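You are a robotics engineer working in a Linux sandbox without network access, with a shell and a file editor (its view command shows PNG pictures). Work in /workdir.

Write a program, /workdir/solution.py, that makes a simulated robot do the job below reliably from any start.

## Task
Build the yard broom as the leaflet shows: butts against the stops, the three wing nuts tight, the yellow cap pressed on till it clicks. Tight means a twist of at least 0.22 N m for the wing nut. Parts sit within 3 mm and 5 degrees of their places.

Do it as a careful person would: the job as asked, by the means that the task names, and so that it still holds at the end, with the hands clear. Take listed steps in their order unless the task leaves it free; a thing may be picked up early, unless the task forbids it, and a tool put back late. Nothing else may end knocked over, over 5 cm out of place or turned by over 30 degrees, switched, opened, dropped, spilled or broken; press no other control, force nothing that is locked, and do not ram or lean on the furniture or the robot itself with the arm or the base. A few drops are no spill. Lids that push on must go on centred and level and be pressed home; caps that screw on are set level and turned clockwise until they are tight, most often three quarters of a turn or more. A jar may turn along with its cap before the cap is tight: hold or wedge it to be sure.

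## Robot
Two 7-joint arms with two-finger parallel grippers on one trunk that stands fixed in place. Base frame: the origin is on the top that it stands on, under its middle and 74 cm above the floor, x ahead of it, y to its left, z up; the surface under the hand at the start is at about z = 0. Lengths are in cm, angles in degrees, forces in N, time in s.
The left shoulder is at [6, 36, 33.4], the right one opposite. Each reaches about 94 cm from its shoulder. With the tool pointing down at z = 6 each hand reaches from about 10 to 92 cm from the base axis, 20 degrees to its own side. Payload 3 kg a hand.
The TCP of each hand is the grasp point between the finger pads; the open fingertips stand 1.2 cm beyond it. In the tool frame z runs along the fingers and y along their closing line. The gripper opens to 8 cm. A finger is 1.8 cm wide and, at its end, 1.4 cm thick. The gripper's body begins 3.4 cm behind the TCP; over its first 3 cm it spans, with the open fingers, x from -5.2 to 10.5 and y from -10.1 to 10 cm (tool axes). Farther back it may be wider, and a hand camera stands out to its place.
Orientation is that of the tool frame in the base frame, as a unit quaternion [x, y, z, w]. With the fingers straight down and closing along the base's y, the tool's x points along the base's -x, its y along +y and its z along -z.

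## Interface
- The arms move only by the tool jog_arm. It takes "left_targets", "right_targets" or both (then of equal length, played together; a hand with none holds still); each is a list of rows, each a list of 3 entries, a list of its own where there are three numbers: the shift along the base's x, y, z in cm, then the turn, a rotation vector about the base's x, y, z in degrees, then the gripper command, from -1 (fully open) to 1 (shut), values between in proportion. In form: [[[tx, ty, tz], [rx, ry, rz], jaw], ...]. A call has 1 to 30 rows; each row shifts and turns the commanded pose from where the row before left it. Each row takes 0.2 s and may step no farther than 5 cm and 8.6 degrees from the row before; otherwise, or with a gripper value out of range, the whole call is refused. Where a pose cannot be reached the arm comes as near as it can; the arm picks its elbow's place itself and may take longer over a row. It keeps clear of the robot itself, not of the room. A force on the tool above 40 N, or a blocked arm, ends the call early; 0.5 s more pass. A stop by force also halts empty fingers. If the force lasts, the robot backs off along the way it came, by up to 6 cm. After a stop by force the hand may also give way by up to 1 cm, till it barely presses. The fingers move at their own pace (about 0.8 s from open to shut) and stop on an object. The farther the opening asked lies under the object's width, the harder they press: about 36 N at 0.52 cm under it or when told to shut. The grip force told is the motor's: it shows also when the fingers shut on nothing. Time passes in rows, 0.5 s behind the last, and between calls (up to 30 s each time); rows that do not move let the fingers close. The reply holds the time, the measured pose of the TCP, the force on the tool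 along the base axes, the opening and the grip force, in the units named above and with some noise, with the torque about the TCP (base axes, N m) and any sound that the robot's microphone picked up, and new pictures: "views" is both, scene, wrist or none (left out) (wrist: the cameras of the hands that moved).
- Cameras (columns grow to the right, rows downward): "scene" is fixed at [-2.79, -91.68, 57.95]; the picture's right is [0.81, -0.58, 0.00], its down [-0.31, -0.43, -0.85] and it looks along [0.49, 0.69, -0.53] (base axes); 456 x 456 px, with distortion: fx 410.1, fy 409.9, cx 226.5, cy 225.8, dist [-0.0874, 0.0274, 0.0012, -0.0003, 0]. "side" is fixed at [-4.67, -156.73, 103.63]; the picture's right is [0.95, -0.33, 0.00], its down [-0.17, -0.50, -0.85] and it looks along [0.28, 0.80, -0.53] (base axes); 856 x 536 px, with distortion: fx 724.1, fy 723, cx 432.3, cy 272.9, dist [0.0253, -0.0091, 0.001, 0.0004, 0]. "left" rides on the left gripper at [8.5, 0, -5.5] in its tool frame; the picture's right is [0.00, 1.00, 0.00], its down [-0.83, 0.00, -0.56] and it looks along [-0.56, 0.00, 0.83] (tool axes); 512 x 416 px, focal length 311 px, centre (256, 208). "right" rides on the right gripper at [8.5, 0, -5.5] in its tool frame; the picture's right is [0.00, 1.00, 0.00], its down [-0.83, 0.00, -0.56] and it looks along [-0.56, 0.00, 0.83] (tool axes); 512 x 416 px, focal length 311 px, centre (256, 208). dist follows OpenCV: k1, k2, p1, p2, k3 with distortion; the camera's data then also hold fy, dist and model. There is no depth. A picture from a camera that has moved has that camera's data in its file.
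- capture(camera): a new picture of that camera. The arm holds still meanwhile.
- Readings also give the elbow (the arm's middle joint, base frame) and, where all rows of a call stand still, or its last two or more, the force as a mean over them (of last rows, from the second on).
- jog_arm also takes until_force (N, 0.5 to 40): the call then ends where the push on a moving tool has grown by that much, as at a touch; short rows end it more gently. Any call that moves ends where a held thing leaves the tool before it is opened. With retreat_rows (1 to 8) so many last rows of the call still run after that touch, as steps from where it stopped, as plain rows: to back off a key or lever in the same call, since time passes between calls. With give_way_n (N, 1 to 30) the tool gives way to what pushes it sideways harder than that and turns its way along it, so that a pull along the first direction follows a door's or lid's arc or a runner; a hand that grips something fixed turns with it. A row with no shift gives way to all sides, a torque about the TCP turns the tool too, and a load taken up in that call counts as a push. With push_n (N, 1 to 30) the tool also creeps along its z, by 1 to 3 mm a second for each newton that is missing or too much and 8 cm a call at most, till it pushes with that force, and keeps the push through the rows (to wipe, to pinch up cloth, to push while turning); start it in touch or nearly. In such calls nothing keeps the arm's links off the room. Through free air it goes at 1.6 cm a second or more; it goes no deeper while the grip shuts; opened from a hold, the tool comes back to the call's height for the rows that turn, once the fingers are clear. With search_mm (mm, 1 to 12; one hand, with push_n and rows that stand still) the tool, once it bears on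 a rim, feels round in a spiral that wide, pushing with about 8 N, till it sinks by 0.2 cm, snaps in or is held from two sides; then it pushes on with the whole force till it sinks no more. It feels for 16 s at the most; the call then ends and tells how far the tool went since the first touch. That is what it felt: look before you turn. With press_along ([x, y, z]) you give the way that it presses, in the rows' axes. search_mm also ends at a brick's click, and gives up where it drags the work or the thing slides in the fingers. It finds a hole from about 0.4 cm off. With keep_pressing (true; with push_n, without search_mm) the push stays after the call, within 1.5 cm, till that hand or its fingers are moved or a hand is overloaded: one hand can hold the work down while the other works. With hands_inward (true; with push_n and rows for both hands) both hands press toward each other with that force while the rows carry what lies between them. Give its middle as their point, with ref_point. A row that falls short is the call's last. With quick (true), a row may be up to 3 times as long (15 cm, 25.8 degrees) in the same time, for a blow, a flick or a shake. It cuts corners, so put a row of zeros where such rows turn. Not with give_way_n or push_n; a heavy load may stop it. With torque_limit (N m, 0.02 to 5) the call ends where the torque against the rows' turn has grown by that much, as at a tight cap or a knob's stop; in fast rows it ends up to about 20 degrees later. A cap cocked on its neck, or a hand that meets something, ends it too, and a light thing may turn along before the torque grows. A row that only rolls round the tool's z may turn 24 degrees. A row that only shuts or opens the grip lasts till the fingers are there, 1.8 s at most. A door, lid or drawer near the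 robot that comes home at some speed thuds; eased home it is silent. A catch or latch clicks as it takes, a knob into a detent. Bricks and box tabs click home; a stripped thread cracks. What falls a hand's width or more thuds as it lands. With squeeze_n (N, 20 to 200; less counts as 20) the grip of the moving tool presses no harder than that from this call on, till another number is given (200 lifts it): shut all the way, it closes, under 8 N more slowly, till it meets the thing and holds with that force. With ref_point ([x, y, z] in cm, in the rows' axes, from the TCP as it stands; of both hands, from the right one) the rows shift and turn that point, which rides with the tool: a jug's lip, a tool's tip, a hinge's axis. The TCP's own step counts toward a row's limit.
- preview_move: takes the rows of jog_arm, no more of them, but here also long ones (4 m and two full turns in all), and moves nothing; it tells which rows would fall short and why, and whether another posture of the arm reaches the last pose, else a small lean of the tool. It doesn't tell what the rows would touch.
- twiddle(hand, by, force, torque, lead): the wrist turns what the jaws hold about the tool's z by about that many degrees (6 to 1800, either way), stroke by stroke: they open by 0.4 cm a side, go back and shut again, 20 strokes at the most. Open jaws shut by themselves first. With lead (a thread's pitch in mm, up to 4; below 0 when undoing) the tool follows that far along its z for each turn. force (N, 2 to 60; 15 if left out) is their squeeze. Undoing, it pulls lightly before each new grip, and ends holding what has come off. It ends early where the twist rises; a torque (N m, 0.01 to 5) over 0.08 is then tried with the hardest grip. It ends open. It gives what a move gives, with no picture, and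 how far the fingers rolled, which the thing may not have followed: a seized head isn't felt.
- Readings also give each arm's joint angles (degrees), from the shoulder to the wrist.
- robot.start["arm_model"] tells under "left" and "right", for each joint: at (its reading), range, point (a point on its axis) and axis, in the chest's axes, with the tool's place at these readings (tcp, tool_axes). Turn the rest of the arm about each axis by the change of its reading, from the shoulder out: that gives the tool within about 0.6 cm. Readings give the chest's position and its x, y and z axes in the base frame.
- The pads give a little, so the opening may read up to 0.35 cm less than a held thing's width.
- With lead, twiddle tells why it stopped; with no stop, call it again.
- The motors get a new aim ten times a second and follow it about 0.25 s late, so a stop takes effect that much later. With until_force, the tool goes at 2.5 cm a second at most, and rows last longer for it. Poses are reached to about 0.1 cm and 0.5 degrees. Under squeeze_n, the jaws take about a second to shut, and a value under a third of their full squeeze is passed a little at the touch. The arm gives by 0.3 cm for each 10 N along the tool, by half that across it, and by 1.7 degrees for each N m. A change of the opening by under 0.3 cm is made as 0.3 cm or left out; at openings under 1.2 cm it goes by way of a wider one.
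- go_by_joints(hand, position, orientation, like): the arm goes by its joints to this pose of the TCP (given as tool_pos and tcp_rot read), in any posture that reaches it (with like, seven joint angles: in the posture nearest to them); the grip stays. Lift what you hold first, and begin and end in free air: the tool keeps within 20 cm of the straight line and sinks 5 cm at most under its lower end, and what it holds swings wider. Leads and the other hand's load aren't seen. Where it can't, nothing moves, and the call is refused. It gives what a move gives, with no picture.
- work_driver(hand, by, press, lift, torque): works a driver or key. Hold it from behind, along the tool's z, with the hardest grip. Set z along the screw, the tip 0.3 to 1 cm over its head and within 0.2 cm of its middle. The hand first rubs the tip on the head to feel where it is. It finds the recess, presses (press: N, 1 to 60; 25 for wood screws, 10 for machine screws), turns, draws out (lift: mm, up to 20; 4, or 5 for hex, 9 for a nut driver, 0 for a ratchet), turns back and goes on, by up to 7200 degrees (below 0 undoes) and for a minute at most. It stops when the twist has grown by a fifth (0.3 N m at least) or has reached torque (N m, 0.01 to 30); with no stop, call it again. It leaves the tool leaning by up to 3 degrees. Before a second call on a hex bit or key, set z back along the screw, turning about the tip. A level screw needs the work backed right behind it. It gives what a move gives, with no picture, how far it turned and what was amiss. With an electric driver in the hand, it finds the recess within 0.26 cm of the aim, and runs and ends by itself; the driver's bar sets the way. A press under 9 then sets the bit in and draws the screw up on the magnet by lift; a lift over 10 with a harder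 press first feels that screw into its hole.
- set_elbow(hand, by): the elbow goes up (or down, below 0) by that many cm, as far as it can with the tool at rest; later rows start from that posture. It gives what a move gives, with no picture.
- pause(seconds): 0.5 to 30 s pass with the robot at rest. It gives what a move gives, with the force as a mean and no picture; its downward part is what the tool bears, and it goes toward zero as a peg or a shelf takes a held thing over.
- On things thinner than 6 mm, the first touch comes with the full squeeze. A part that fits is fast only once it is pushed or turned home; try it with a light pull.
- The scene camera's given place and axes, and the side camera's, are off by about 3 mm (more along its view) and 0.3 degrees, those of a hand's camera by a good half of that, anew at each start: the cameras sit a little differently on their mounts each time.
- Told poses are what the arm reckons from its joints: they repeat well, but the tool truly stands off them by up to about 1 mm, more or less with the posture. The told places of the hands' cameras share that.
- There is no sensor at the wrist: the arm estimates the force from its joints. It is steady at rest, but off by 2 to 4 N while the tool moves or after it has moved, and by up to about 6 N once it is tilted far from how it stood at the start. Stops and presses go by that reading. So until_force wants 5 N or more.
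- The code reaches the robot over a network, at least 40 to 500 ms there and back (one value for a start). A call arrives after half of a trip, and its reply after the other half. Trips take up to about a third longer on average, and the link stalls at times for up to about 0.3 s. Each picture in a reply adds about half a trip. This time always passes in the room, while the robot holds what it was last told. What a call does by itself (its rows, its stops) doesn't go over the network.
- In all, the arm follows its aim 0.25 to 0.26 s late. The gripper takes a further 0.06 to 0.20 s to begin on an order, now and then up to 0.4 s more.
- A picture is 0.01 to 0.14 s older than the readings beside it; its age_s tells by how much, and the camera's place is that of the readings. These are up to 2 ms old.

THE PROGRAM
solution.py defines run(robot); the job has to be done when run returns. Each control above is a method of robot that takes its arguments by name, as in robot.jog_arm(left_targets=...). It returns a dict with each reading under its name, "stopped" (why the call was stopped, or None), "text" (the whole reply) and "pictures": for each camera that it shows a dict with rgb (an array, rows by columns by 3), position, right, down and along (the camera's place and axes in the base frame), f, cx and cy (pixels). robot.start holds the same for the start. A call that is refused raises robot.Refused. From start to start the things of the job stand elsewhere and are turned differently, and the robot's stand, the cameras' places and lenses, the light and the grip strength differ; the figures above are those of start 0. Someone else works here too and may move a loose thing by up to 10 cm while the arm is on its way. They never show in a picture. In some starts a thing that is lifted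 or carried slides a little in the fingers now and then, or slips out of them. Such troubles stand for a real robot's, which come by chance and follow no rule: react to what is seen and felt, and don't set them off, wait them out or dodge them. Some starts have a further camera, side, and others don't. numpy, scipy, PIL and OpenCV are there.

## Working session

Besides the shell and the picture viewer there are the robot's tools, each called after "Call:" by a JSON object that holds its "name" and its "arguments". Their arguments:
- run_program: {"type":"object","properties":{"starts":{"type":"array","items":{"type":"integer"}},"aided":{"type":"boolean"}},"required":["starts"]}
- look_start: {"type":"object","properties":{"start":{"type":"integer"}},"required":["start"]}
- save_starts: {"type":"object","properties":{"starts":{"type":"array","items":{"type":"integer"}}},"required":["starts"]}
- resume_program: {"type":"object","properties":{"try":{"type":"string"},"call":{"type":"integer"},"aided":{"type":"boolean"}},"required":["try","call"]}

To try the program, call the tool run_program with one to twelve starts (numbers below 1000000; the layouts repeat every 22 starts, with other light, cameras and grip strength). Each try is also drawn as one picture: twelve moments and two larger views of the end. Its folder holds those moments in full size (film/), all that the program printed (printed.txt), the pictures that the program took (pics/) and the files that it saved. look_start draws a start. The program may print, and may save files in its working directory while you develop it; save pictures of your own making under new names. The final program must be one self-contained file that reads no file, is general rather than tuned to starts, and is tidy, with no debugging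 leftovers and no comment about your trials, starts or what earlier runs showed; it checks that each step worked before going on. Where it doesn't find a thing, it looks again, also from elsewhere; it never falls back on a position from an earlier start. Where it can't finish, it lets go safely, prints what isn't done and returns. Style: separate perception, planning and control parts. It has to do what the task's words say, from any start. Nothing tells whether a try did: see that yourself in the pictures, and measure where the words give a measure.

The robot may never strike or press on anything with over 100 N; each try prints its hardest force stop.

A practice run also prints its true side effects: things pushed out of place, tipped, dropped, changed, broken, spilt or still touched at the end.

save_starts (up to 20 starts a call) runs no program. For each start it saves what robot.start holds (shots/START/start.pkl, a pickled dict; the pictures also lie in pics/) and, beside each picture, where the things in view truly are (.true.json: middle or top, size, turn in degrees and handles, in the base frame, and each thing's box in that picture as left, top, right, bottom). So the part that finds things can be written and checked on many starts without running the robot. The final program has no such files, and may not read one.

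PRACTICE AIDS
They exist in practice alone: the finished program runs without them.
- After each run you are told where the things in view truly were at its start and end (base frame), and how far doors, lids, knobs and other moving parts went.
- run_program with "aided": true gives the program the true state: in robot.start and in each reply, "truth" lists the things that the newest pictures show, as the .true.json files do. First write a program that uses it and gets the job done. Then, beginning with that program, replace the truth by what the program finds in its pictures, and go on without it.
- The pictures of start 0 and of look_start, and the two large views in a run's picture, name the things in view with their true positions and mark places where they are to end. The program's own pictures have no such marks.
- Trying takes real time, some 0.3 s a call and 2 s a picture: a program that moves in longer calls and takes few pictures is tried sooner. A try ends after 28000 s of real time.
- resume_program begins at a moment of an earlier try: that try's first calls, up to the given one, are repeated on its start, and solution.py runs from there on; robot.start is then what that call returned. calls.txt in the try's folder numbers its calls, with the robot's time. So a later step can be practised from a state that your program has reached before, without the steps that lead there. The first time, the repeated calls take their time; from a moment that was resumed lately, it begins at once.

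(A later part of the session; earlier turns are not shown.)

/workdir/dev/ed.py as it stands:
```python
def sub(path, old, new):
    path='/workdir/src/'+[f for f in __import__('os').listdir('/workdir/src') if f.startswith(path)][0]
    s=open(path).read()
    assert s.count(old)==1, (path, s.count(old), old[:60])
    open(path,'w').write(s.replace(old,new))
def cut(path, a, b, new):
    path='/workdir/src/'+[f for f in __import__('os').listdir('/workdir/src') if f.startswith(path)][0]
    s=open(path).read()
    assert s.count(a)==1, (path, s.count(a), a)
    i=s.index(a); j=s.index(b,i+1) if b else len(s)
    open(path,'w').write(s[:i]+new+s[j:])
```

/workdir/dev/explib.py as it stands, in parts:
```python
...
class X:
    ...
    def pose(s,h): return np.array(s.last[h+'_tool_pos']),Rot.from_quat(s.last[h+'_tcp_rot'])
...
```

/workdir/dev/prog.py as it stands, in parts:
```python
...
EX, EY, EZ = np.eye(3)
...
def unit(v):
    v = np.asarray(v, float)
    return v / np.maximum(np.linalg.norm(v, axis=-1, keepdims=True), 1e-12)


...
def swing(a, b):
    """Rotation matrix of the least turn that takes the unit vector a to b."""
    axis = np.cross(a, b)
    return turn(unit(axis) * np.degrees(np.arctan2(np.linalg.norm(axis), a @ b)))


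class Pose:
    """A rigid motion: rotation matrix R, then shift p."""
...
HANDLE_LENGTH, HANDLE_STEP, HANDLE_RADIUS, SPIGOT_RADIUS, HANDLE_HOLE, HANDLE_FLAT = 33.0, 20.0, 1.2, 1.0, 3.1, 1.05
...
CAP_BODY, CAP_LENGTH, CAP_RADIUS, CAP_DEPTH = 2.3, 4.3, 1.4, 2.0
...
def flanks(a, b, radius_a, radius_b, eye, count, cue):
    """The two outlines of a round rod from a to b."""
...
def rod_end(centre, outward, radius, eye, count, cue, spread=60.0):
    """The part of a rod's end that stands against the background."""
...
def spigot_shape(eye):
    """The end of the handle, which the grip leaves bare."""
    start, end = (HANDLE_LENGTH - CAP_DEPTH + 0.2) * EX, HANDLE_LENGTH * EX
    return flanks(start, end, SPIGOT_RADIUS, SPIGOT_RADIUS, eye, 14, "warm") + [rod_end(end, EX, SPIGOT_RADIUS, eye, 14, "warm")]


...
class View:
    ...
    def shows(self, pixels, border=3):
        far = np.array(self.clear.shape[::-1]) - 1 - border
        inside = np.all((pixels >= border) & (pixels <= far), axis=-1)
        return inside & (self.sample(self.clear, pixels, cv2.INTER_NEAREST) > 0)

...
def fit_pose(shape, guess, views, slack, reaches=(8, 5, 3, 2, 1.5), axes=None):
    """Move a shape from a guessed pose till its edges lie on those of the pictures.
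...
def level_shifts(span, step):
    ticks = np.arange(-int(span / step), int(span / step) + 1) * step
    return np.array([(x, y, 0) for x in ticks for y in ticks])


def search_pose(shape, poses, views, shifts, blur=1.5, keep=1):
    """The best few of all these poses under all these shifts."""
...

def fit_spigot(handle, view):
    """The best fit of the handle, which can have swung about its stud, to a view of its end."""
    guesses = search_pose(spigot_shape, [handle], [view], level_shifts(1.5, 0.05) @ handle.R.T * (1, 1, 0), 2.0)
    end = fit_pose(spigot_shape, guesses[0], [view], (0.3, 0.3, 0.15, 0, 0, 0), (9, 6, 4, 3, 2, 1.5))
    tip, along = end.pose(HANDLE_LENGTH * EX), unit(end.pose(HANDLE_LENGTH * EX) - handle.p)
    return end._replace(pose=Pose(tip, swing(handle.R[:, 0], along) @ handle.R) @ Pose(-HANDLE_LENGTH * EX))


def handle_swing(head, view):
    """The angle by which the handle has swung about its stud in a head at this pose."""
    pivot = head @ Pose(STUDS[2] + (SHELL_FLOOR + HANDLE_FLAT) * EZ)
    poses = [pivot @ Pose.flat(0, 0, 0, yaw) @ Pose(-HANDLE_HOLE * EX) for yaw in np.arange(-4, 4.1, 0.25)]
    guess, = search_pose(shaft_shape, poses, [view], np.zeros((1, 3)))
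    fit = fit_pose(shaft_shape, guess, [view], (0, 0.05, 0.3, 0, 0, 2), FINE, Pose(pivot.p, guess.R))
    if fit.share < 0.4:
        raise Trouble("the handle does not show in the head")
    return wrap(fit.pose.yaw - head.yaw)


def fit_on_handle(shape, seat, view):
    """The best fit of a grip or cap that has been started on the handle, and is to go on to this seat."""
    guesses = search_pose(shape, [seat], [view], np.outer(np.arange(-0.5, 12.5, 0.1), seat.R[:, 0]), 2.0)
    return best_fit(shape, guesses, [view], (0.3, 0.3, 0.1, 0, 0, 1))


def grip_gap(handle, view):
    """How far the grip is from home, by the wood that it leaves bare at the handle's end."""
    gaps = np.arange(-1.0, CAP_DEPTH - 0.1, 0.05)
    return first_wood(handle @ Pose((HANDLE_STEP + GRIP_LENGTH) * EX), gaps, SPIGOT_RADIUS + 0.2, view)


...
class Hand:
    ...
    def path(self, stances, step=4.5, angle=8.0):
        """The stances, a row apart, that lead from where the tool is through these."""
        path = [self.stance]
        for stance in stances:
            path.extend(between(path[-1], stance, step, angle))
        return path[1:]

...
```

```bash
cd /workdir && sed -n 481,1000p src/p40*.py
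```

```text
def survey_tour(left, right, shift):
    """Rows of hand, x, y, pitch and roll that lead from the hands' first y over the whole table."""
    return [(0, 50, max(left, 25), 0, 0),
            (1, 58 + shift, right - 6, -25, 0), (1, 30 + abs(shift), right - 6, -30, 0),
            (0, 46, max(left + 10, 27), -10, 0),
            (1, 30 + abs(shift), right + 16, -30, 0), (1, 58 + shift, right + 16, -25, 0),
            (1, 45, min(right, -25), -10, 0),
            (0, 60 + shift, left - 6, -25, 0), (0, 32 + abs(shift), left - 6, -30, 0),
            (0, 36 + abs(shift), left + 10, -30, 12), (0, 62 + shift, left + 10, -25, 12)]


class Workshop:
    """What is known of the table, and the plans that follow from it."""

    def __init__(self, arms):
        self.arms = arms
        self.parts = []
        self.fixtures = [Thing(ARM_BASE, Pose(arm.shoulder * (1, 1, 0))) for arm in arms]
        self.fixtures += [Thing(POLE, Pose()), Thing(WALL, Pose((87.5, 0, 0)))]
        self.site = self.planned = None
        self.barriers, self.refused, self.caution, self.dragging = {}, [], CAUTION, False

    def furnish(self, tray, leaflet, wall, tips):
        """Note the fixtures. The table beyond the bundles' tips is left to the other work."""
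        self.parts = []
        self.fixtures[4:] = [Thing(TRAY, tray), Thing(LEAFLET, leaflet @ Pose(R=turn(-LEAFLET_LEAN * EY))),
                             Thing(WALL, Pose.flat(0, wall, 0, 90)), Thing(OTHER_WORK, Pose((tips - 3.5) * EY))]
        for arm, other in zip(self.arms, self.arms[::-1]):
            arm.wall = wall
            arm.parking = self.parking_stance(arm)
            self.barriers[other] = arm.barrier(arm.parking)

    def all(self, kind):
        return [thing for thing in self.parts + self.fixtures if thing.kind is kind]

    def loose(self, kind):
        return [thing for thing in self.all(kind) if not thing.seat]

    def fitted(self, kind):
        return [thing for thing in self.all(kind) if thing.seat]

    def one(self, kind):
        return self.all(kind)[0]

    def head(self):
        """The part by which the broom's place is seen."""
        return (self.fitted(COVER) or self.all(SHELL))[0]

    def free_seats(self, kind):
        return [seat for seat in kind.seats
                if all(np.linalg.norm((seat.p - thing.seat.p)[:2]) > 1.0 for thing in self.fitted(kind))]

    def team(self):
        """The arm that works at the handle's end, and the one that works at the head meanwhile."""
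        first = int(np.argmax(self.team_comforts(self.site.R[None], self.site.p[None])))
        return self.arms[first], self.arms[1 - first]

    def steadying(self, kind):
        """The arm and the grasp by which the broom can be held: by the cover's knob, the end of the handle, or the grip."""
        arm, fixed = self.team()[kind is COVER], Obstacles(self.fixtures)
        grasps = (kind.grasps(self.site) if kind is not HANDLE else
                  [Grasp(tool_pose((x, 0, FINGERTIP - 0.65), yaw), 2 * SPIGOT_RADIUS, 3.6) for x in (29, 26, 23) for yaw in (180, 0)])
        for grasp in grasps:
            if self.allows(arm, self.site @ kind.seats[0] @ grasp.tool, grasp.opening, fixed):
                return arm, grasp._replace(peek=0.0)
        self.refused.clear()
        raise Trouble(f"the broom cannot be held by its {kind.name}")

    def straddling(self):
        """The arm and the grasp whose fingers stand either side of the handle. It leans back to leave room at the head."""
        arm, handle = self.team()[0], self.one(HANDLE)
        for (yaw, pitch), x, opening in itertools.product(((180, 22), (0, -25), (180, 12), (180, 0), (0, 0)), (30, 27, 24), (6.0, 4.4)):
            tool = tool_pose((x, 0, lowest_corner(pitch) - 0.65), yaw, pitch)
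            if self.allows(arm, handle.pose @ tool, opening, self.obstacles(handle)):
                return arm, Grasp(tool, 2 * SPIGOT_RADIUS, opening)
        return self.steadying(HANDLE)

    def way_back(self):
        """A slide by the cover's knob to where the broom was to be built, if it has been moved and that place is still free."""
        ends, cover, fixed = np.outer((-30, 35), EX), self.one(COVER), Obstacles(self.fixtures)
        if (not cover.seat or np.linalg.norm(self.site(ends) - self.planned(ends), axis=1).max() < 6.0
                or self.in_the_way(moved(self.planned, balls(HEAD_ROOM.solids + FAN_ROOM.solids + LANE_ROOM.solids)), 0.0)):
            return None
        target = self.planned @ cover.seat
        picks = self.picks(cover, cover.pose, without=[thing for thing in self.parts if thing.seat])
        ways = [Transfer(cover, arm, grasp, target) for arm, grasp in picks
                if self.allows(arm, target @ grasp.tool, grasp.opening, fixed)]
        return min(ways, key=lambda way: way.grasp.cost, default=None)

    def swing_handle(self, angle):
        """The handle, with all that is on it, has been seen at this angle to the head."""
        swung = Pose.flat(*STUDS[2], angle) @ Pose(-STUDS[2])
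        for thing in self.fitted(HANDLE) + self.fitted(GRIP) + self.fitted(CAP):
            self.correct(thing, self.site @ swung @ thing.kind.seats[0])

    def seat_at(self, kind, pose):
        """The free seat, if any, into which a thing at this pose has fallen when its turn had come."""
        earlier = STEPS[:[step[0] for step in STEPS].index(kind)]
        if kind in (SHELL, GRIP, CAP) or any(self.loose(step[0]) for step in earlier):
            return None
        return next((seat for seat in self.free_seats(kind) if lies_at(kind, pose, self.site @ seat)), None)

    def turners(self, seat):
        """The arms that can give a nut in this seat half a turn at a stroke, the one with most ease first."""
        fixed, spot = Obstacles(self.fixtures), self.site(seat.p + NUT_GRIP * EZ)
        arms = [arm for arm in self.arms if all(self.allows(arm, tool_pose(spot, arm.mid_yaw(spot) + yaw), WING_CLEARANCE, fixed)
                                                for yaw in range(-90, 91, 30))]
        return sorted(arms, key=lambda arm: -min(arm.comfort(spot), 5.0))

    def team_comforts(self, axes, origins):
        """Per arm at the handle's end and per pose of the shell: how well within reach the work of both arms lies."""
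        ends = [np.min([arm.comfort(axes @ (x * EX) + origins) for x in (27, 34, 41)], axis=0) + 1.5 for arm in self.arms]
        heads = [np.min([arm.comfort(axes @ stud + origins) for stud in STUDS], axis=0) + 1.0 for arm in self.arms]
        return np.minimum(ends, heads[::-1])

    def obstacles(self, *but, also=()):
        return Obstacles([thing for thing in [*self.parts, *self.fixtures, *also] if thing not in but])

    def rooms(self, kind):
        """The rooms that the broom comes to fill before a thing of this kind is fitted.

        Till the shell is in place, bundles may lie where the fan will be.
        """
        last = 0 if kind is BUNDLE and self.loose(SHELL) else [step[0] for step in STEPS].index(kind)
        return [Thing(room, self.site) for room in {room.name: room for _, _, room in STEPS[:last + 1]}.values()]

    def set_site(self, pose):
        """The shell is to lie here, or lies here with all that is fitted to it."""
        self.site = pose
        for thing in self.parts:
            if thing.seat:
                thing.pose = pose @ thing.seat

    def correct(self, thing, pose):
        """A part of the broom has been seen at this pose; from now on it moves with the broom from there."""
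        thing.pose, thing.seat = pose, self.site.inv() @ pose

    def floor(self, spot):
        """The height of what a small thing at this spot would lie on."""
        plates = ((self.one(TRAY), rectangle(*TRAY_HALF), TRAY_TOP), (self.one(COVER), OUTLINE, COVER_THICK))
        tops = [thing.pose.p[2] + top for thing, outline, top in plates if within(outline, thing.pose.inv()(spot))]
        if self.fitted(BUNDLE) and Obstacles(self.fitted(BUNDLE)).clearances(np.array([spot]))[0] < 0.5:
            tops.append(2.5)
        return max(tops, default=0.0)

    def floors(self, spot):
        """The heights on which a small thing near this spot may lie. A nut may have fallen on its stud."""
        on_stud = self.fitted(WASHER) and np.linalg.norm((self.site(STUDS) - spot)[:, :2], axis=1).min() < 1.5
        return {self.floor(spot + 1.5 * level(yaw)) for yaw in range(0, 360, 45)} | ({THREAD_START} if on_stud else set())

    def vacant(self, points):
        """Which of these points lie on no known thing but the tray."""
        leaflet = self.one(LEAFLET)
        local = leaflet.pose.inv()(points * (1, 1, 0))
        known = Obstacles([t for t in self.parts + self.fixtures if not t.lost and t.kind not in (TRAY, LEAFLET)])
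        return (known.clearances(points) > 0.7) & ((local[:, 0] < -0.5) | (np.abs(local[:, 1]) > LEAFLET_HALF + 2))

    def is_new(self, kind, pose):
        """Whether a thing at this pose is none of those of its kind whose places are known."""
        places = [(other.middle, other.pose.p) for other in self.all(kind) if not other.lost]
        if kind is BUNDLE:
            return all(np.linalg.norm(np.cross(np.subtract(ends, pose.p), pose.R[:, 0]), axis=1).max() > 1.2
                       or np.linalg.norm(ends[1] - pose.p) > 6.0 for ends in places)
        return all(np.linalg.norm((middle - pose(middle_of(kind)))[:2]) > 1.3 for middle, _ in places)

    def in_the_way(self, body, margin):
        return Obstacles([thing for thing in self.parts if not thing.seat]).near(body, margin)

    def site_costs(self, axes, origins):
        """Per pose of the shell: how strained the arms are there, and how much must go by way of the table."""
        def comfort(point):
            return np.array([arm.comfort(axes @ point + origins) for arm in self.arms])

        knob, fan = KNOB_X * EX, [slot(number)(15 * EX) for number in (0, 7)]
        errands = [(self.one(BAR).middle, knob, 3.0), (self.one(COVER).pose(knob), knob, 1.5),
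                   (self.one(HANDLE).pose(11 * EX), 12 * EX, 0.5)]
        errands += [(bundle.pose(15 * EX), np.mean(fan, axis=0), 0.7) for bundle in self.all(BUNDLE)]
        errands += [(washer.middle, stud, 0.7) for washer in self.all(WASHER) for stud in STUDS]
        costs = sum(cost * np.all(np.minimum(comfort(place), [[arm.comfort(source)] for arm in self.arms]) < 0.5, axis=0)
                    for source, place, cost in errands)
        alone = np.min([comfort(place).max(0) for place in (*fan, *STUDS, 12 * EX)], axis=0)
        together = self.team_comforts(axes, origins).max(0)
        return costs - 2 * np.minimum(alone, 3) - np.minimum(together, 3) + 50 * (np.minimum(alone, together) < 0)

    def roomy_sites(self):
        """The axes and origins of the shell's poses at which the broom and the hands keep clear of the fixtures."""
        fixed, axes, origins = Obstacles(self.fixtures), [], []
        spots = GRID[(GRID[:, 0] > 20) & (GRID[:, 0] < 64) & (GRID[:, 1] % 2 == 0)]
        rooms = [(fixed.clearances(GRID, z), balls([solid._replace(high=(*solid.high[:2], solid.low[2]))
                                                    for room in kinds for solid in room.solids], 3.0))
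                 for z, kinds in ((1.0, (TAIL_ROOM, LANE_ROOM, FAN_ROOM, HEAD_ROOM)), (7.0, (HAND_ROOM,)))]
        for yaw in range(2, 360, 4):
            free = spots
            for clearances, body in rooms:
                for points in np.array_split(moved(Pose.flat(0, 0, 0, yaw), body), 8):
                    free = free[np.all(clearances[grid_cells(free[:, None] + points[:, :2])] > 0.9, axis=1)]
            axes += [turn(yaw * EZ)] * len(free)
            origins += [(*spot, 0.0) for spot in free]
        return np.reshape(axes, (-1, 3, 3)), np.reshape(origins, (-1, 3))

    def likely_sites(self, count):
        """Poses for the shell, well apart, that leave room for the broom; each with its cost, best first."""
        axes, origins = self.roomy_sites()
        costs = self.site_costs(axes, origins)
        loose = Obstacles([thing for thing in self.parts if thing.kind is not SHELL])
        head, rest = balls(HEAD_ROOM.solids, 2.5), balls(FAN_ROOM.solids + LANE_ROOM.solids + TAIL_ROOM.solids, 2.5)
        found = []
        for number in np.argsort(costs)[:min(1500, np.sum(costs < 40))]:
            pose = Pose(origins[number], axes[number])
            cost = sum(2.0 if thing.kind is BUNDLE else 1.0 for thing in loose.near(moved(pose, head), 1.0))
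            found.append((costs[number] + cost + 0.3 * len(loose.near(moved(pose, rest), 0.5)), pose))
        sites = []
        for cost, pose in sorted(found, key=lambda site: site[0]):
            if all(np.linalg.norm(pose(STUDS) - other(STUDS), axis=1).max() > 4.0 for _, other in sites):
                sites.append((cost, pose))
        return sites[:count]

    def rehearse(self, site):
        """Play the whole job through in thought; tell how much has to go by way of the table."""
        shop, cost = copy.copy(self), 0.0
        shop.parts, shop.site = [copy.copy(thing) for thing in self.parts], site
        if not all([shop.steadying(HANDLE), shop.steadying(COVER), *(shop.team()[1] in shop.turners(s) for s in NUT.seats[::6])]):
            raise Trouble("the nuts are out of reach")
        for _ in range(MOST_MOVES):
            way = shop.next_move()
            if way is None:
                return cost
            way.thing.seat = way.seat
            way.thing.pose = way.target if way.seat else way.thing.kind.rest(way.target)
            cost += 0 if way.seat else 8.0 if way.grasp.opening == 0 else 3.0 if way.thing.kind in (WASHER, BAR) else 0.6
            if cost > 45:
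                break
            log('   ', way.thing.kind.name, way.arm.side, 'IN' if way.seat else way.thing.middle[:2])
        raise Trouble("the plan leads nowhere")

    def choose_site(self):
        """The best of the first few likely sites at which the whole job can be done."""
        workable = []
        for cost, site in self.likely_sites(12):
            try:
                workable.append((cost + self.rehearse(site), site))
                log('site', fp(site), round(cost, 1), round(workable[-1][0], 1))
            except Trouble as trouble:
                log('site', fp(site), round(cost, 1), trouble)
                continue
            if len(workable) == 3:
                break
        if not workable:
            raise Trouble("there is no room to build the broom")
        self.site = self.planned = min(workable, key=lambda choice: choice[0])[1]

    def parking_stance(self, arm):
        """High up and drawn in, turned away from the other arm, as far as the wall lets hand and elbow."""
        walls, pinch = Obstacles(self.all(WALL)), np.clip(27 - arm.wall + arm.shoulder[1], 0, 10)
        for yaw in np.sign(arm.shoulder[1]) * np.arange(50, -31, -10):
            stance = np.r_[arm.shoulder[:2] + (32 + pinch) * level(yaw)[:2], 42 - 0.6 * pinch, yaw, 0, 0]
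< truncated lines 258-295 >
...cks if arm in arms
                for seat in seats if self.allows(arm, self.site @ seat @ grasp.tool, grasp.opening, fixed))

    def fitters(self, thing, seats):
        """The arms that can put a thing in one of these seats."""
        grasps = [grasp for grasp in thing.kind.grasps(self.site @ seats[0]) if grasp.exact]
        return [arm for arm in self.arms if any(self.fittings(thing, [(arm, grasp) for grasp in grasps], seats))]

    def deliveries(self, thing, seats):
        """The ways to bring a thing to one of these seats, best first."""
        return sorted(self.fittings(thing, self.picks(thing, thing.pose, exact=True), seats), key=self.effort)

    def parkings(self, thing, picks, takers):
        """Ways to set a thing down clear of all else and of the broom, best within reach of one of the takers."""
        others = self.obstacles(thing)
        room = np.min([others.clearances(GRID) - 1.6, Obstacles(self.rooms(thing.kind)).clearances(GRID) - 2.0,
                       GRID[:, 0] - 12.0, 78.0 - GRID[:, 0]], axis=0)
        spots = GRID[(room > 0) & np.all(GRID % 2 == 0, axis=1)]
        spots = np.column_stack([spots, np.zeros(len(spots))])
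        reach = np.max([arm.comfort(spots) for arm in takers], axis=0)
        base = np.linalg.norm(spots - thing.middle, axis=1) / 10 - np.minimum(reach, 0) * 2 - np.minimum(reach, 8) / 3
        body, choices = balls(thing.kind.solids, 2.5), []
        for number, (arm, grasp) in enumerate(picks[:12]):
            for spin in range(-180, 180, 15):
                tool = tool_pose((0, 0, 0), arm.stance(thing.pose @ grasp.tool)[3] + spin, grasp.put)
                target = tool @ grasp.tool.inv()
                height = 0.08 - min(lowest(moved(target, body)), -lowest_corner(grasp.put))
                target = target.shifted(height * EZ - target(middle_of(thing.kind)) * (1, 1, 0))
                tool, footprint = target @ grasp.tool, moved(target, body)
                need = footprint[:, 3] + 6.0 * (footprint[:, 2] > 6)
                spare = np.min(room[grid_cells(spots[:, None, :2] + footprint[:, :2])] - need, axis=1)
                free = spots[spare > 0]
                if not len(free):
                    continue
                stances = arm.stance(tool) + np.column_stack([free, np.zeros_like(free)])
                ease = np.minimum(arm.eases(stances), arm.eases(raised(stances, LIFT)))
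                costs = ((base - np.minimum(spare, 2.5))[spare > 0] + grasp.cost + number / 4 + abs(spin) / 60
                         - np.minimum(ease, 4) / 2 + 1000 * (ease <= 0))
                for rank in range(8):
                    best = np.argmin(costs)
                    if costs[best] < 500:
                        choices.append((costs[best] + rank, arm, grasp, target.shifted(free[best])))
                    costs[np.linalg.norm(free - free[best], axis=1) < 5.0] += 1000
        for _, arm, grasp, target in sorted(choices, key=lambda choice: choice[0]):
            if self.allows(arm, target @ grasp.tool, grasp.opening, others):
                yield Transfer(thing, arm, grasp, target)

    def side_step(self, thing, seats=None):
        """A move of a thing to where it can be fitted from, or at least nearer to that; None if there is none.

        Without seats it must go in any case, and any place will do from which it can be taken again.
        """
        wanted, rooms = seats or self.free_seats(thing.kind), self.rooms(thing.kind)
        takers = self.fitters(thing, wanted) or self.arms
        picks = sorted(self.picks(thing, thing.pose), key=lambda pick: self.effort(Transfer(thing, *pick, thing.pose)))

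        def merit(pose):
            if any(self.fittings(thing, self.picks(thing, pose, exact=True, also=rooms), wanted)):
                return 3
            arms = [arm for arm, _ in self.picks(thing, pose, also=rooms, under=LAST_RESORT)]
            return bool(arms) + any(arm in takers for arm in arms)

        best = (merit(thing.pose) if seats else 0, None)
        for count, way in enumerate(itertools.islice(self.parkings(thing, picks, takers) if picks else (), 150)):
            best = max(best, (merit(thing.kind.rest(way.target)), way), key=lambda choice: choice[0])
            if best[0] == 3 or best[1] and (count > 60 or way.grasp.cost >= LAST_RESORT and best[0] == 2):
                break
        return best[1]

    def drag(self, thing):
        """A pull of a thing, under the shut fingers, to where it can be taken or has more room; None if there is none."""
        others, body, middle = self.obstacles(thing), thing.body, thing.middle
        gaps = others.gaps(body, 2.0)
        top = np.max((body[:, 2] + body[:, 3])[np.linalg.norm((body[:, :3] - middle)[:, :2], axis=1) < 1.6])
        tools = [tool_pose((*middle[:2], top), yaw, pitch) @ Pose((-0.9 * np.sign(pitch), aside, -FINGERTIP))
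                 for aside in (0, 0.8, -0.8) for pitch in (0, -20, 20) for yaw in thing.pose.yaw + np.arange(90, 450, 30)]
        touches = [(arm, tool) for tool in tools for arm in self.arms if self.allows(arm, tool, 0.0, others)]
        merits = []
        for yaw, length in itertools.product(thing.pose.yaw + np.arange(0, 360, 30), (2.0, 4.0, 7.0)) if touches else ():
            shift = length * level(yaw)
            steps = [body + (*share * shift, 0) for share in np.linspace(0.2, 1, 5)]
            if np.all(others.gaps(np.vstack(steps), 2.0) > np.minimum(gaps, 0.2) - 0.15):
                costs = [grasp.cost for _, grasp in self.picks(thing, thing.pose.shifted(shift))]
                merits.append((np.sum(others.gaps(steps[-1], 2.0) - gaps) + 10 - min(costs, default=60) / 6 - length / 5, shift))
        for merit, shift in sorted(merits, key=lambda choice: -choice[0]):
            for arm, tool in touches[:24] if merit > 0 else ():
                if all(self.allows(arm, tool.shifted(share * shift), 0.0, others) for share in (0.5, 1)):
                    return Transfer(thing, arm, Grasp(thing.pose.inv() @ tool, 0.0, 0.0, touch=True), thing.pose.shifted(shift))

    def rolling(self, handle):
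        """A stroke of the shut fingers across the handle that rolls its hole toward the top; None if there is no room."""
        others = self.obstacles(handle)
        aside = HANDLE_RADIUS * np.radians(np.clip(handle.roll, -70, 70)) + 0.2 * np.sign(handle.roll)
        shift = aside * handle.pose.R[:, 1]
        for x, yaw, arm in itertools.product((15, 12.5, 17.5), (90, -90), self.arms):
            tool = tool_pose((x, -aside / 4, HANDLE_RADIUS + FINGERTIP), yaw)
            if (not others.near(handle.body + (*shift, 0), 0.1)
                    and all(self.allows(arm, (handle.pose @ tool).shifted(share * shift), 0.0, others) for share in (0, 1))):
                return Transfer(handle, arm, Grasp(tool, 0.0, 0.0, touch=True), handle.pose.shifted(shift))
        return None

    def make_way(self, things, seats=None):
        """A side step of one of these things or, failing that, of a thing that keeps the hands from one; at last a drag."""
        blockers = (other for thing in things for other in self.parts if other is not thing and not other.seat
                    and len(self.picks(thing, thing.pose, without=[other])) > len(self.picks(thing, thing.pose)))
        stuck = [thing for thing in things if self.dragging and not self.picks(thing, thing.pose)]
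        neighbours = (other for thing in stuck for other in self.in_the_way(thing.body, 2.0) if other is not thing)
        for way in itertools.chain((self.side_step(thing, seats) for thing in things), map(self.side_step, blockers),
                                   map(self.drag, itertools.chain(stuck, neighbours))):
            if way:
                return way
        raise Trouble(f"the {things[0].kind.name} cannot be moved")

    def next_bundle(self):
        """A move toward filling the groove that has least in its way, best with a bundle that is in the way."""
        body = balls(BUNDLE.solids)
        blocked = {seat: self.in_the_way(moved(self.site @ seat, body), 2.0) for seat in self.free_seats(BUNDLE)}
        seat = min(blocked, key=lambda s: len(blocked[s]) - 0.9 * any(thing.kind is BUNDLE for thing in blocked[s]))
        bundles = sorted([thing for thing in blocked[seat] if thing.kind is BUNDLE] or self.loose(BUNDLE),
                         key=lambda bundle: -sum(bundle in things for things in blocked.values()))
        if any(thing is not bundles[0] for thing in blocked[seat]):
            return self.make_way([t for t in blocked[seat] if t.kind is not BUNDLE] or bundles[::-1])
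        ways = (way for bundle in bundles for way in self.deliveries(bundle, [seat]))
        return next(ways, None) or self.make_way(bundles, [seat])

    def hemmed_in(self):
        """The parts that can be taken now, but not once the broom has grown beside them."""
        for thing in self.parts:
            rooms = self.rooms(thing.kind) if thing.kind in (WASHER, NUT, GRIP, CAP) else self.rooms(SHELL)
            if (thing.kind is not SHELL and Obstacles(rooms).near(thing.body, 10.0) and self.picks(thing, thing.pose)
                    and not self.picks(thing, thing.pose, also=rooms)):
                yield thing

    def next_part(self, kind, room):
        """A move toward filling the seat of this kind that the fewest loose parts can get to."""
        blockers = [t for t in self.in_the_way(moved(self.site, balls(room.solids)), 1.0) if t.kind is not kind]
        if blockers:
            return self.make_way(blockers)
        if kind is HANDLE and abs(self.one(HANDLE).roll) > MOST_ROLL:
            return self.rolling(self.one(HANDLE)) or self.make_way(self.loose(HANDLE))
        if kind is SHELL:
            for way in filter(None, map(self.side_step, self.hemmed_in())):
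                return way
        groups = [list(seats) for _, seats in itertools.groupby(self.free_seats(kind), lambda seat: tuple(seat.p))]
        seats, ways = min(((seats, [way for thing in self.loose(kind) for way in self.deliveries(thing, seats)])
                           for seats in groups), key=lambda choice: len({way.thing for way in choice[1]}))
        if not ways:
            return self.make_way(self.loose(kind), seats)
        return min(ways, key=self.effort)

    def next_move(self):
        """The transfer that the job calls for next; None when all is fitted. The means grow bolder till there is one."""
        for self.caution, self.dragging in ((CAUTION, False), (DARING, False), (DARING, True)):
            try:
                return self.plan_move()
            except Trouble:
                if self.dragging:
                    self.refused.clear()
                    raise

    def plan_move(self):
        """A standing grip is laid down early, lest it be knocked over; else the leaflet sets the order."""
        grip = self.one(GRIP)
        if is_upright(grip.pose, 0) and self.picks(grip, grip.pose, under=LAST_RESORT):
            way = self.side_step(grip)
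            if way and way.grasp.cost < LAST_RESORT:
                return way
        for kind, _, room in STEPS:
            if self.loose(kind):
                return self.next_bundle() if kind is BUNDLE else self.next_part(kind, room)
        return None

    def routes(self, arm, start, goal, opening, load, obstacles, barrier):
        """Ways from one stance to another, clear of the obstacles and the other arm: up, across, by a hub if need be, down.

        A way may come as near to a thing as its ends do. A tool that leans far may be righted before it rises.
        """
        bodies = ([] if load is None else [load]) + [gripper_balls(round(opening, 1))]
        first_gap, last_gap = (gap_between(arm.bulk(end), barrier) - 0.3 for end in (start, goal))
        leeway = min(CAUTION, first_gap, max(last_gap, DARING - 1.0))
        margins = [np.minimum(obstacles.gaps(moved(stance_pose(start), body), 0.9),
                              np.maximum(obstacles.gaps(moved(stance_pose(goal), body), 0.9), 0.1)) - 0.1 for body in bodies]
        floors = [min(lowest(moved(stance_pose(start), body)) - 0.1, 0.5) for body in bodies]
        arm_margins = obstacles.arm_gaps(arm, start) * 1.1

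        def clear(stances):
            stances = np.vstack([between(a, b, 2.5, 6.0) for a, b in zip([start, *stances], stances)])
            if (arm.ease(stances) < min(0.0, arm.ease(start) - 1.0) or not arm.passes(stances, barrier, leeway)
                    or np.any(obstacles.arm_gaps(arm, stances) < arm_margins)):
                return False
            axes = stance_axes(stances)
            for body, margin, floor in zip(bodies, margins, floors):
                points = (body[:, :3] @ axes.transpose(0, 2, 1) + stances[:, None, :3]).reshape(-1, 3)
                swept = np.column_stack([points, np.tile(body[:, 3], len(stances))])
                if (lowest(swept) < floor or np.any(obstacles.gaps(swept, 0.9) < margin)
                        or body is load and gap_between(swept, barrier[:len(arm.HAND_BULK)]) < 2.0):
                    return False
            return True

        first, last = (end * (1, 1, 1, 1, 0, 0) for end in (start, goal))
        crossings = [[start, goal], [start, first, last, goal]]
        for x, y in itertools.product(range(30, 62, 6), range(-48, 84, 8)):
            turns = [np.array([x, y, 0, yaw, 0, 0]) for yaw in (start[3], (start[3] + goal[3]) / 2, goal[3])]
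            crossings += [[start, turns[1], goal], [start, *turns[::2], goal], [start, first, *turns[::2], last, goal]]
        choices = [(rise + 3 * len(way) + np.linalg.norm(np.diff(np.array(way)[:, :2], axis=0), axis=1).sum(), rise, way)
                   for way in crossings for rise in (0, 3, 7, 12, 20, 30)]
        for _, rise, way in sorted(choices, key=lambda choice: choice[0])[:400]:
            way = np.array(way)
            way[:, 2] = np.maximum(way[:, 2], min(start[2], goal[2]) + rise)
            righted = [[first, way[0] * (1, 1, 1, 1, 0, 0), *way[1:]]] * int(abs(start[4]) > 25)
            yield from ([*stances, goal] for stances in filter(clear, [way, *righted]))

    def lookouts(self):
        """Spots from over which the whole of the work's part of the table can be seen."""
        first, last = self.one(OTHER_WORK).pose.p[1] + 12, self.all(WALL)[-1].pose.p[1] - 18
        return np.array(list(itertools.product((30, 54), np.linspace(first, last, 5))))

    def viewpoints(self, arm, eye, near):
        """Stances that put the hand camera at this place, looking down; those like a given stance first."""
        tools = [tool_pose(eye, near[3] + yaw, -20) @ Pose(-CAMERA_MOUNT.p) for yaw in range(0, 360, 20)]
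        obstacles = self.obstacles()
        stances = [arm.stance(tool) for tool in tools
                   if self.allows(arm, tool, 8.0, obstacles) and not obstacles.near(moved(tool, gripper_balls(8.0)), 1.5)]
        return sorted(stances, key=lambda s: abs(s[3] - near[3]) / 30 - min(arm.ease(s), 4.0))
```

```bash
cd /workdir && for s in 60 63; do echo == $s; n=$(grep -n "^NEXT grip.*IN" runs/043_start$s/log.txt | head -1 | cut -d: -f1); tail -n +$n runs/043_start$s/log.txt | grep -v "preview" | grep "until_force\|^[a-zA-Z]" | cut -c1-200 | sed 's/Mz[^ ]* //; s/ e-\?[0-9]* / /' | head -60; done
```

```text
== 60
NEXT grip left IN [32.18 64.34  1.57 45.54 -0.    0.  ] [42.62 52.44  1.75 85.93 -0.    0.  ] (42.19,46.46,1.65 y85.9 t0.0,0.0)
refit grip (27.97,60.06,1.47 y45.5 t0.0,0.0) -> (29.18,58.86,1.47 y46.3 t0.0,0.0) 0.07 0.0
TROUBLE the grip is not where it was
Traceback (most recent call last):
found grip (36.08,64.61,1.47 y-11.3 t0.0,0.0)
NEXT grip left IN [ 41.97  63.43   1.57 -11.29  -0.     0.  ] [42.62 52.44  1.75 85.93 -0.    0.  ] (42.19,46.46,1.65 y85.9 t0.0,0.0)
refit grip (36.08,64.61,1.47 y-11.3 t0.0,0.0) -> (36.11,64.67,1.47 y-11.7 t0.0,0.0) 0.83 1.0
  #668 1096.4 L9 [41.86 63.42  1.54] [-11.9   0.3  -0.2] F[1.1 0.1 0.8] w4.61 {'until_force': 8.0}  
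width 2.9 expected 2.94
refit cover (40.69,25.41,2.80 y85.9 t0.0,0.0) -> (40.66,25.48,2.76 y86.0 t0.5,-0.1) 0.99 1.0
  #679 1118.8 R10 [40.42 21.63  4.63] [176.    0.   -0.5] F[ 0.3 -0.4  0.3] w3.78 {'until_force': 8.0}  
width 1.98 expected 2.0
spigot (43.19,59.48,1.65 y85.7 t0.0,0.0) -> (43.48,59.39,1.59 y85.2 t-0.1,-0.0) 0.53 0.64 in head (1.03,0.02,1.65 y-0.8 t-0.1,-0.0)
in hand grip [ 0.05  0.01 -0.21] [-0.    0.12  0.1 ] 0.91 1.0
  #685 1125.5 L4 [43.96 65.98  1.5 ] [85.4  0.4  0.1] F[ 0.6 -0.9  2.5] w2.9 {'until_force': 6.0}  
  #686 1129.1 L15 [43.78 64.47  1.5 ] [85.4  0.2  0.1] F[1.7 0.6 0.2] w2.9 {'until_force': 8.0}  
  #687 1135.2 L28 [42.8  52.26  1.48] [85.5  0.3  0. ] F[ 1.6  3.6 -0.8] w2.9 {'until_force': 10}  
  #688 1137.0 L6 [42.76 51.85  1.54] [85.7  0.5 -0.1] F[ 1.7 15.2  0.4] w2.9 {'until_force': 20}  
pushed -0.567102864098814 [ 1.7 15.2  0.4] None
spigot (43.48,59.33,1.59 y85.2 t-0.1,-0.0) -> (43.48,59.23,1.60 y85.2 t-0.1,-0.0) 0.74 0.93 in head (0.93,0.02,1.65 y-0.8 t-0.1,-0.0)
to go grip 0.05000000000000093
cpu 186
NEXT cap left IN [17.4  71.33  1.55 88.59 -0.    0.  ] [43.01 58.73  1.8  85.96 -0.    0.  ] (42.92,57.43,1.65 y86.0 t0.0,0.0)
refit cap (17.37,70.03,1.40 y88.6 t0.0,0.0) -> (17.43,70.14,1.40 y88.5 t0.0,0.0) 0.82 0.88
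  #708 1168.4 L9 [17.33 71.39  1.51] [88.6 -0.1  0.2] F[1.1 0.  0.5] w4.19 {'until_force': 8.0}  
width 2.68 expected 2.8
refit cover (40.66,25.42,2.80 y86.0 t0.0,0.0) -> (40.63,25.42,2.76 y86.2 t0.3,0.0) 1.0 1.0
  #718 1187.8 R9 [40.41 21.54  4.74] [176.2   0.2  -0.5] F[ 1.   1.3 -0.2] w3.78 {'until_force': 8.0}  
width 1.98 expected 2.0
spigot (43.34,59.24,1.60 y85.4 t-0.1,-0.0) -> (43.42,59.10,1.51 y85.2 t-0.2,-0.0) 0.64 0.75 in head (0.79,0.02,1.65 y-0.9 t-0.2,-0.0)
in hand cap [-0.03  0.01  0.02] [-0.    0.49  0.02] 1.0 1.0
  #724 1194.9 L5 [43.43 60.9   1.62] [85.4  0.3 -0.1] F[1.5 0.2 0.8] w2.68 {'until_force': 6.0}  
  #725 1198.7 L16 [43.31 59.39  1.58] [85.4  0.3 -0.1] F[ 2.2  0.2 -0.1] w2.68 {'until_force': 8.0}  
  #726 1200.8 L6 [43.23 58.58  1.65] [85.5  0.3 -0.3] F[1.6 0.4 0.2] w2.68 {'until_force': 10} stopped in row 6 (left hand): the force on the tool changed by as much as was asked; the comma
  #727 1202.0 L3 [43.27 58.44  1.62] [85.4  0.3  0. ] F[1.7 8.  0.5] w2.68 {'until_force': 10}  
pushed 0.11142019721088303 [1.7 8.  0.5] None
on handle cap (0.66,0.03,0.02 y-0.0 t0.0,-0.0) 0.57 0.32
to go cap 0.6611442587516692
  #736 1214.2 L9 [43.69 63.24  1.87] [84.9  0.3 -0.2] F[ 2.  -1.   0.7] w0.0 {'until_force': 8.0}  
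  #737 1219.8 L30 [43.54 61.8   2.  ] [85.4  0.4 -0.4] F[1.4 3.6 0.6] w0.0 {'until_force': 22} stopped in row 25 (left hand): the force on the tool changed by as much as was asked; the comm
pressed 22 [-0.14 -1.41  0.19] [1.4 3.6 0.6] None
on handle cap (0.59,0.06,0.02 y-0.0 t0.0,-0.0) 0.64 0.45
to go cap 0.593254862281583
  #746 1232.1 L9 [43.68 62.76  1.83] [85.4 -0.   0.2] F[ 0.8 -0.2  0.3] w0.0 {'until_force': 8.0}  
  #747 1238.3 L30 [43.54 60.87  2.04] [85.2  0.5 -0.3] F[1.3 2.  0. ] w0.0 {'until_force': 30} stopped in row 28 (left hand): the force on the tool changed by as much as was asked; the com
pressed 30 [-0.13 -1.9   0.22] [1.3 2.  0. ] snap
on handle cap (0.36,0.42,0.02 y0.2 t0.0,-0.0) 0.64 0.36
to go cap 0.3570577213492925
cpu 190
refit cover (40.86,23.89,2.80 y86.2 t0.0,0.0) -> (41.11,23.91,2.79 y86.0 t0.1,-0.0) 1.0 1.0
ASKEW 0.04418092670800888
END [] cpu 190 wall min 48
== 63
NEXT grip left IN [ 17.94  -0.43   1.57 -74.62  -0.     0.  ] [37.17 42.32  1.75 94.03 -0.    0.  ] (37.59,36.33,1.65 y94.0 t0.0,0.0)
refit grip (16.35,5.35,1.47 y-74.6 t0.0,0.0) -> (16.42,5.06,1.47 y-74.1 t0.0,0.0) 0.71 0.78
  #645 1128.4 L9 [17.95 -0.63  1.61] [-73.9  -0.1   0.2] F[-2.   0.7  2.6] w4.61 {'until_force': 8.0}  
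width 2.88 expected 2.94
refit cover (39.07,15.29,2.80 y94.0 t0.0,0.0) -> (39.02,15.32,2.84 y94.1 t0.6,-0.2) 0.97 1.0
  #656 1152.0 R9 [39.25 11.44  4.71] [-175.9   -0.    -0.2] F[-0.4 -0.4  0.6] w3.78 {'until_force': 8.0}  
width 1.98 expected 2.0
spigot (36.40,49.31,1.65 y94.4 t0.0,0.0) -> (37.01,49.10,1.65 y93.4 t-0.0,-0.0) 0.57 0.71 in head (0.84,-0.01,1.65 y-0.8 t-0.0,-0.0)
in hand grip [ 0.27  0.01 -0.23] [-0.    0.16  0.34] 0.94 1.0
  #663 1160.8 L4 [36.5  55.93  1.62] [93.8  0.3 -0.2] F[-1.9 -1.3  1.5] w2.88 {'until_force': 6.0}  
  #664 1163.8 L16 [36.55 55.18  1.62] [93.7  0.3 -0.2] F[-1.8  2.   1.6] w2.88 {'until_force': 8.0} stopped in row 12 (left hand): the force on the tool changed by as much as was asked; the
  #665 1165.6 L5 [36.61 54.95  1.64] [93.8  0.4  0.1] F[-1.8 -1.4  1.9] w2.88 {'until_force': 8.0} stopped in row 5 (left hand): the force on the tool changed by as much as was asked; the co
  #666 1167.0 L4 [36.65 54.48  1.62] [93.8  0.4  0.1] F[-3.   1.7  2.8] w2.88 {'until_force': 8.0}  
  #667 1173.3 L28 [37.44 42.11  1.6 ] [93.8  0.4  0.1] F[-2.  -1.4  1.6] w2.88 {'until_force': 10}  
  #668 1175.1 L5 [37.44 41.71  1.61] [93.9  0.3 -0. ] F[-0.8 12.9  1.9] w2.88 {'until_force': 20}  
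pushed -0.6870872994279509 [-0.8 12.9  1.9] None
spigot (37.05,48.79,1.65 y93.4 t-0.0,-0.0) -> (37.01,48.70,1.62 y93.5 t-0.1,-0.0) 0.79 0.79 in head (0.75,-0.01,1.65 y-0.7 t-0.1,-0.0)
to go grip 0.05000000000000093
cpu 138
NEXT cap left IN [  58.68   14.69    1.55 -130.36   -0.      0.  ] [36.64 48.32  1.8  94.15 -0.    0.  ] (36.73,47.02,1.65 y94.1 t0.0,0.0)
refit cap (59.52,15.68,1.40 y-130.4 t0.0,0.0) -> (59.54,15.73,1.40 y-130.3 t0.0,0.0) 0.86 0.88
  #690 1213.9 L9 [58.6  14.79  1.57] [-130.5    0.    -0.3] F[-1.8 -0.2  2.6] w4.19 {'until_force': 8.0}  
width 2.69 expected 2.8
refit cover (39.06,15.01,2.80 y94.1 t0.0,0.0) -> (39.09,15.02,2.75 y94.1 t0.2,-0.0) 0.99 1.0
  #702 1239.6 R9 [39.31 11.11  4.79] [-175.6   -0.4   -0.2] F[ 0.4 -0.9  0.1] w3.78 {'until_force': 8.0}  
width 1.98 expected 2.0
spigot (37.06,48.71,1.62 y93.4 t-0.1,-0.0) -> (37.19,48.46,1.62 y93.2 t-0.1,-0.0) 0.45 0.67 in head (0.50,-0.01,1.65 y-0.9 t-0.1,-0.0)
spigot (37.06,48.71,1.62 y93.4 t-0.1,-0.0) -> (37.07,48.60,1.52 y93.5 t-0.2,0.0) 0.64 0.64 in head (0.64,-0.01,1.65 y-0.7 t-0.2,0.0)
in hand cap [0.01 0.01 0.  ] [-0.    0.3  -0.02] 1.0 1.0
  #712 1251.9 L4 [36.76 50.5   1.67] [93.7 -0.  -0.3] F[-2.9 -0.6  2.9] w2.69 {'until_force': 6.0}  
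  #713 1255.6 L15 [36.94 49.01  1.73] [93.7 -0.  -0.3] F[-2.5  2.   0.5] w2.69 {'until_force': 8.0}  
  #714 1257.4 L6 [37.02 48.06  1.77] [93.7  0.2 -0.4] F[-1.9  9.   3.1] w2.69 {'until_force': 10}  
pushed 0.11273434001952154 [-1.9  9.   3.1] None
on handle cap (0.51,-0.07,0.00 y0.0 t0.0,-0.0) 0.77 0.68
to go cap 0.5087395446546665
  #725 1276.4 L9 [36.7  52.85  1.81] [93.4 -0.2  0. ] F[0.  0.2 1.5] w0.0 {'until_force': 8.0}  
  #726 1281.9 L28 [37.01 51.3   1.86] [93.6  0.2 -0.3] F[-3.1  1.8  2.1] w0.0 {'until_force': 22} stopped in row 24 (left hand): the force on the tool changed by as much as was asked; the c
pressed 22 [ 0.32 -1.53  0.08] [-3.1  1.8  2.1] snap
on handle cap (0.35,-0.10,0.02 y-0.0 t0.0,-0.0) 0.73 0.55
to go cap 0.35140527878238004
cpu 140
END ['handle to set straight'] cpu 140 wall min 51
```

```bash
cd /workdir && cat dev/ed.py && cp -r src src_043 && python3 - <<'EOF'
import sys; sys.path.insert(0,'dev')
from ed import *
sub('p10','''    """The end of the handle, which the grip leaves bare."""
    start, end = (HANDLE_LENGTH - CAP_DEPTH + 0.2) * EX, HANDLE_LENGTH * EX
    return flanks(start, end, SPIGOT_RADIUS, SPIGOT_RADIUS, eye, 14, "warm") + [rod_end(end, EX, SPIGOT_RADIUS, eye, 14, "warm")]
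''','''    """The end of the handle, which the grip leaves bare. Seen from over the grip, less of it shows."""
    bare = CAP_DEPTH - (0.2 if eye[0] > HANDLE_LENGTH - 4.0 else 0.9)
    start, end, radius = (HANDLE_LENGTH - bare) * EX, HANDLE_LENGTH * EX, SPIGOT_RADIUS - 0.05
    return flanks(start, end, radius, radius, eye, 14, "warm") + [rod_end(end, EX, radius - 0.1, eye, 14, "warm")]
''')
cut('p30','def fit_spigot','def handle_swing','''def fit_spigot(handle, views):
    """The best fit of the handle, which can have swung about its stud, to views of its end."""
    guess, = search_pose(spigot_shape, [handle], views, level_shifts(1.5, 0.05) @ handle.R.T * (1, 1, 0), 2.0)
    end = fit_pose(spigot_shape, guess, views, (0.3, 0.3, 0.15, 0, 0, 0), (9, 6, 4, 3, 2, 1.5))
    tip, along = end.pose(HANDLE_LENGTH * EX), unit(end.pose(HANDLE_LENGTH * EX) - handle.p)
    return end._replace(pose=Pose(tip, swing(handle.R[:, 0], along) @ handle.R) @ Pose(-HANDLE_LENGTH * EX))


''')
cut('p30','def fit_on_handle','def grip_gap','''def fit_on_handle(shape, seat, view):
    """The best fit of a grip or cap that has been started on the handle, and is to go on to this seat."""
    shifts = np.array([(x, y, 0) for x in np.arange(-0.8, 13.5, 0.1) for y in np.arange(-1.0, 1.01, 0.1)])
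    guess, = search_pose(shape, [seat], [view], shifts @ seat.R.T, 2.0)
    return fit_pose(shape, guess, [view], (0.3, 0.3, 0.1, 0, 0, 1))


''')
EOF
sed -n '/def allows/,/def fitters/p' src/p40*.py
```

```text
def sub(path, old, new):
    path='/workdir/src/'+[f for f in __import__('os').listdir('/workdir/src') if f.startswith(path)][0]
    s=open(path).read()
    assert s.count(old)==1, (path, s.count(old), old[:60])
    open(path,'w').write(s.replace(old,new))
def cut(path, a, b, new):
    path='/workdir/src/'+[f for f in __import__('os').listdir('/workdir/src') if f.startswith(path)][0]
    s=open(path).read()
    assert s.count(a)==1, (path, s.count(a), a)
    i=s.index(a); j=s.index(b,i+1) if b else len(s)
    open(path,'w').write(s[:i]+new+s[j:])
    def allows(self, arm, tool, opening, obstacles, peek=0.0):
        """Whether the arm can come down to this tool pose from above."""
        if tool.R[2, 2] > -0.3 or np.linalg.norm((tool.p - arm.shoulder)[:2]) > 90:
            return False
        stance, hand = arm.stance(tool), gripper_balls(round(opening, 1))
        body, above = moved(tool, hand), [backed(stance, HOVER), backed(stance, HOVER, peek)]
        way = np.array([stance, raised(stance, LIFT), *above])
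        return (lowest(body) > -0.05 and arm.ease(way) > 0 and not obstacles.near(body, 0.1)
                and not any(other is arm and np.all(np.abs(stance - failed) < (2, 2, 10, 12, 5, 5)) for other, failed in self.refused)
                and not obstacles.arm_gaps(arm, way).any() and arm.passes(way, self.barriers[arm], self.caution)
                and not any(obstacles.near(moved(stance_pose(up), hand), 0.9) for up in above))

    def picks(self, thing, pose, exact=False, without=(), also=(), under=np.inf):
        """The arms and grasps, under a cost, by which a thing at this pose can be taken, were some things gone or others there."""
        obstacles = self.obstacles(thing, *without, also=also)
        askew = thing.kind not in (GRIP, CAP) and not is_level(pose) or thing.kind in (GRIP, CAP) and abs(pose.R[2, 0]) > 0.09
        if exact and askew or obstacles.pin(moved(pose, balls(thing.kind.solids))):
            return []
        grasps = [grasp._replace(peek=grasp.peek * exact) for grasp in thing.kind.grasps(pose)
                  if grasp.cost < under and (grasp.exact or not exact)]
        return [(arm, grasp) for grasp in grasps for arm in self.arms
                if self.allows(arm, pose @ grasp.tool, grasp.opening, obstacles, grasp.peek)
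                and not obstacles.near(moved(pose @ grasp.tool, gripper_balls(round(grasp.width, 1))), 0.0)]

    def effort(self, way):
        """What a transfer costs: a poor grasp, much turning, a strained arm."""
        start, goal = (way.arm.stance(end @ way.grasp.tool) for end in (way.thing.pose, way.target))
        return way.grasp.cost + abs(goal[3] - start[3]) / 60 - min(way.arm.ease([start, goal]), 6.0)

    def fittings(self, thing, picks, seats):
        """The transfers by which these picks go on into these seats."""
        fixed = Obstacles(self.fixtures)
        arms = self.turners(seats[0]) if thing.kind is NUT else self.team()[:1] if thing.kind in (GRIP, CAP) else self.arms
        return (Transfer(thing, arm, grasp, self.site @ seat, seat) for arm, grasp in picks if arm in arms
                for seat in seats if self.allows(arm, self.site @ seat @ grasp.tool, grasp.opening, fixed))

    def fitters(self, thing, seats):
```

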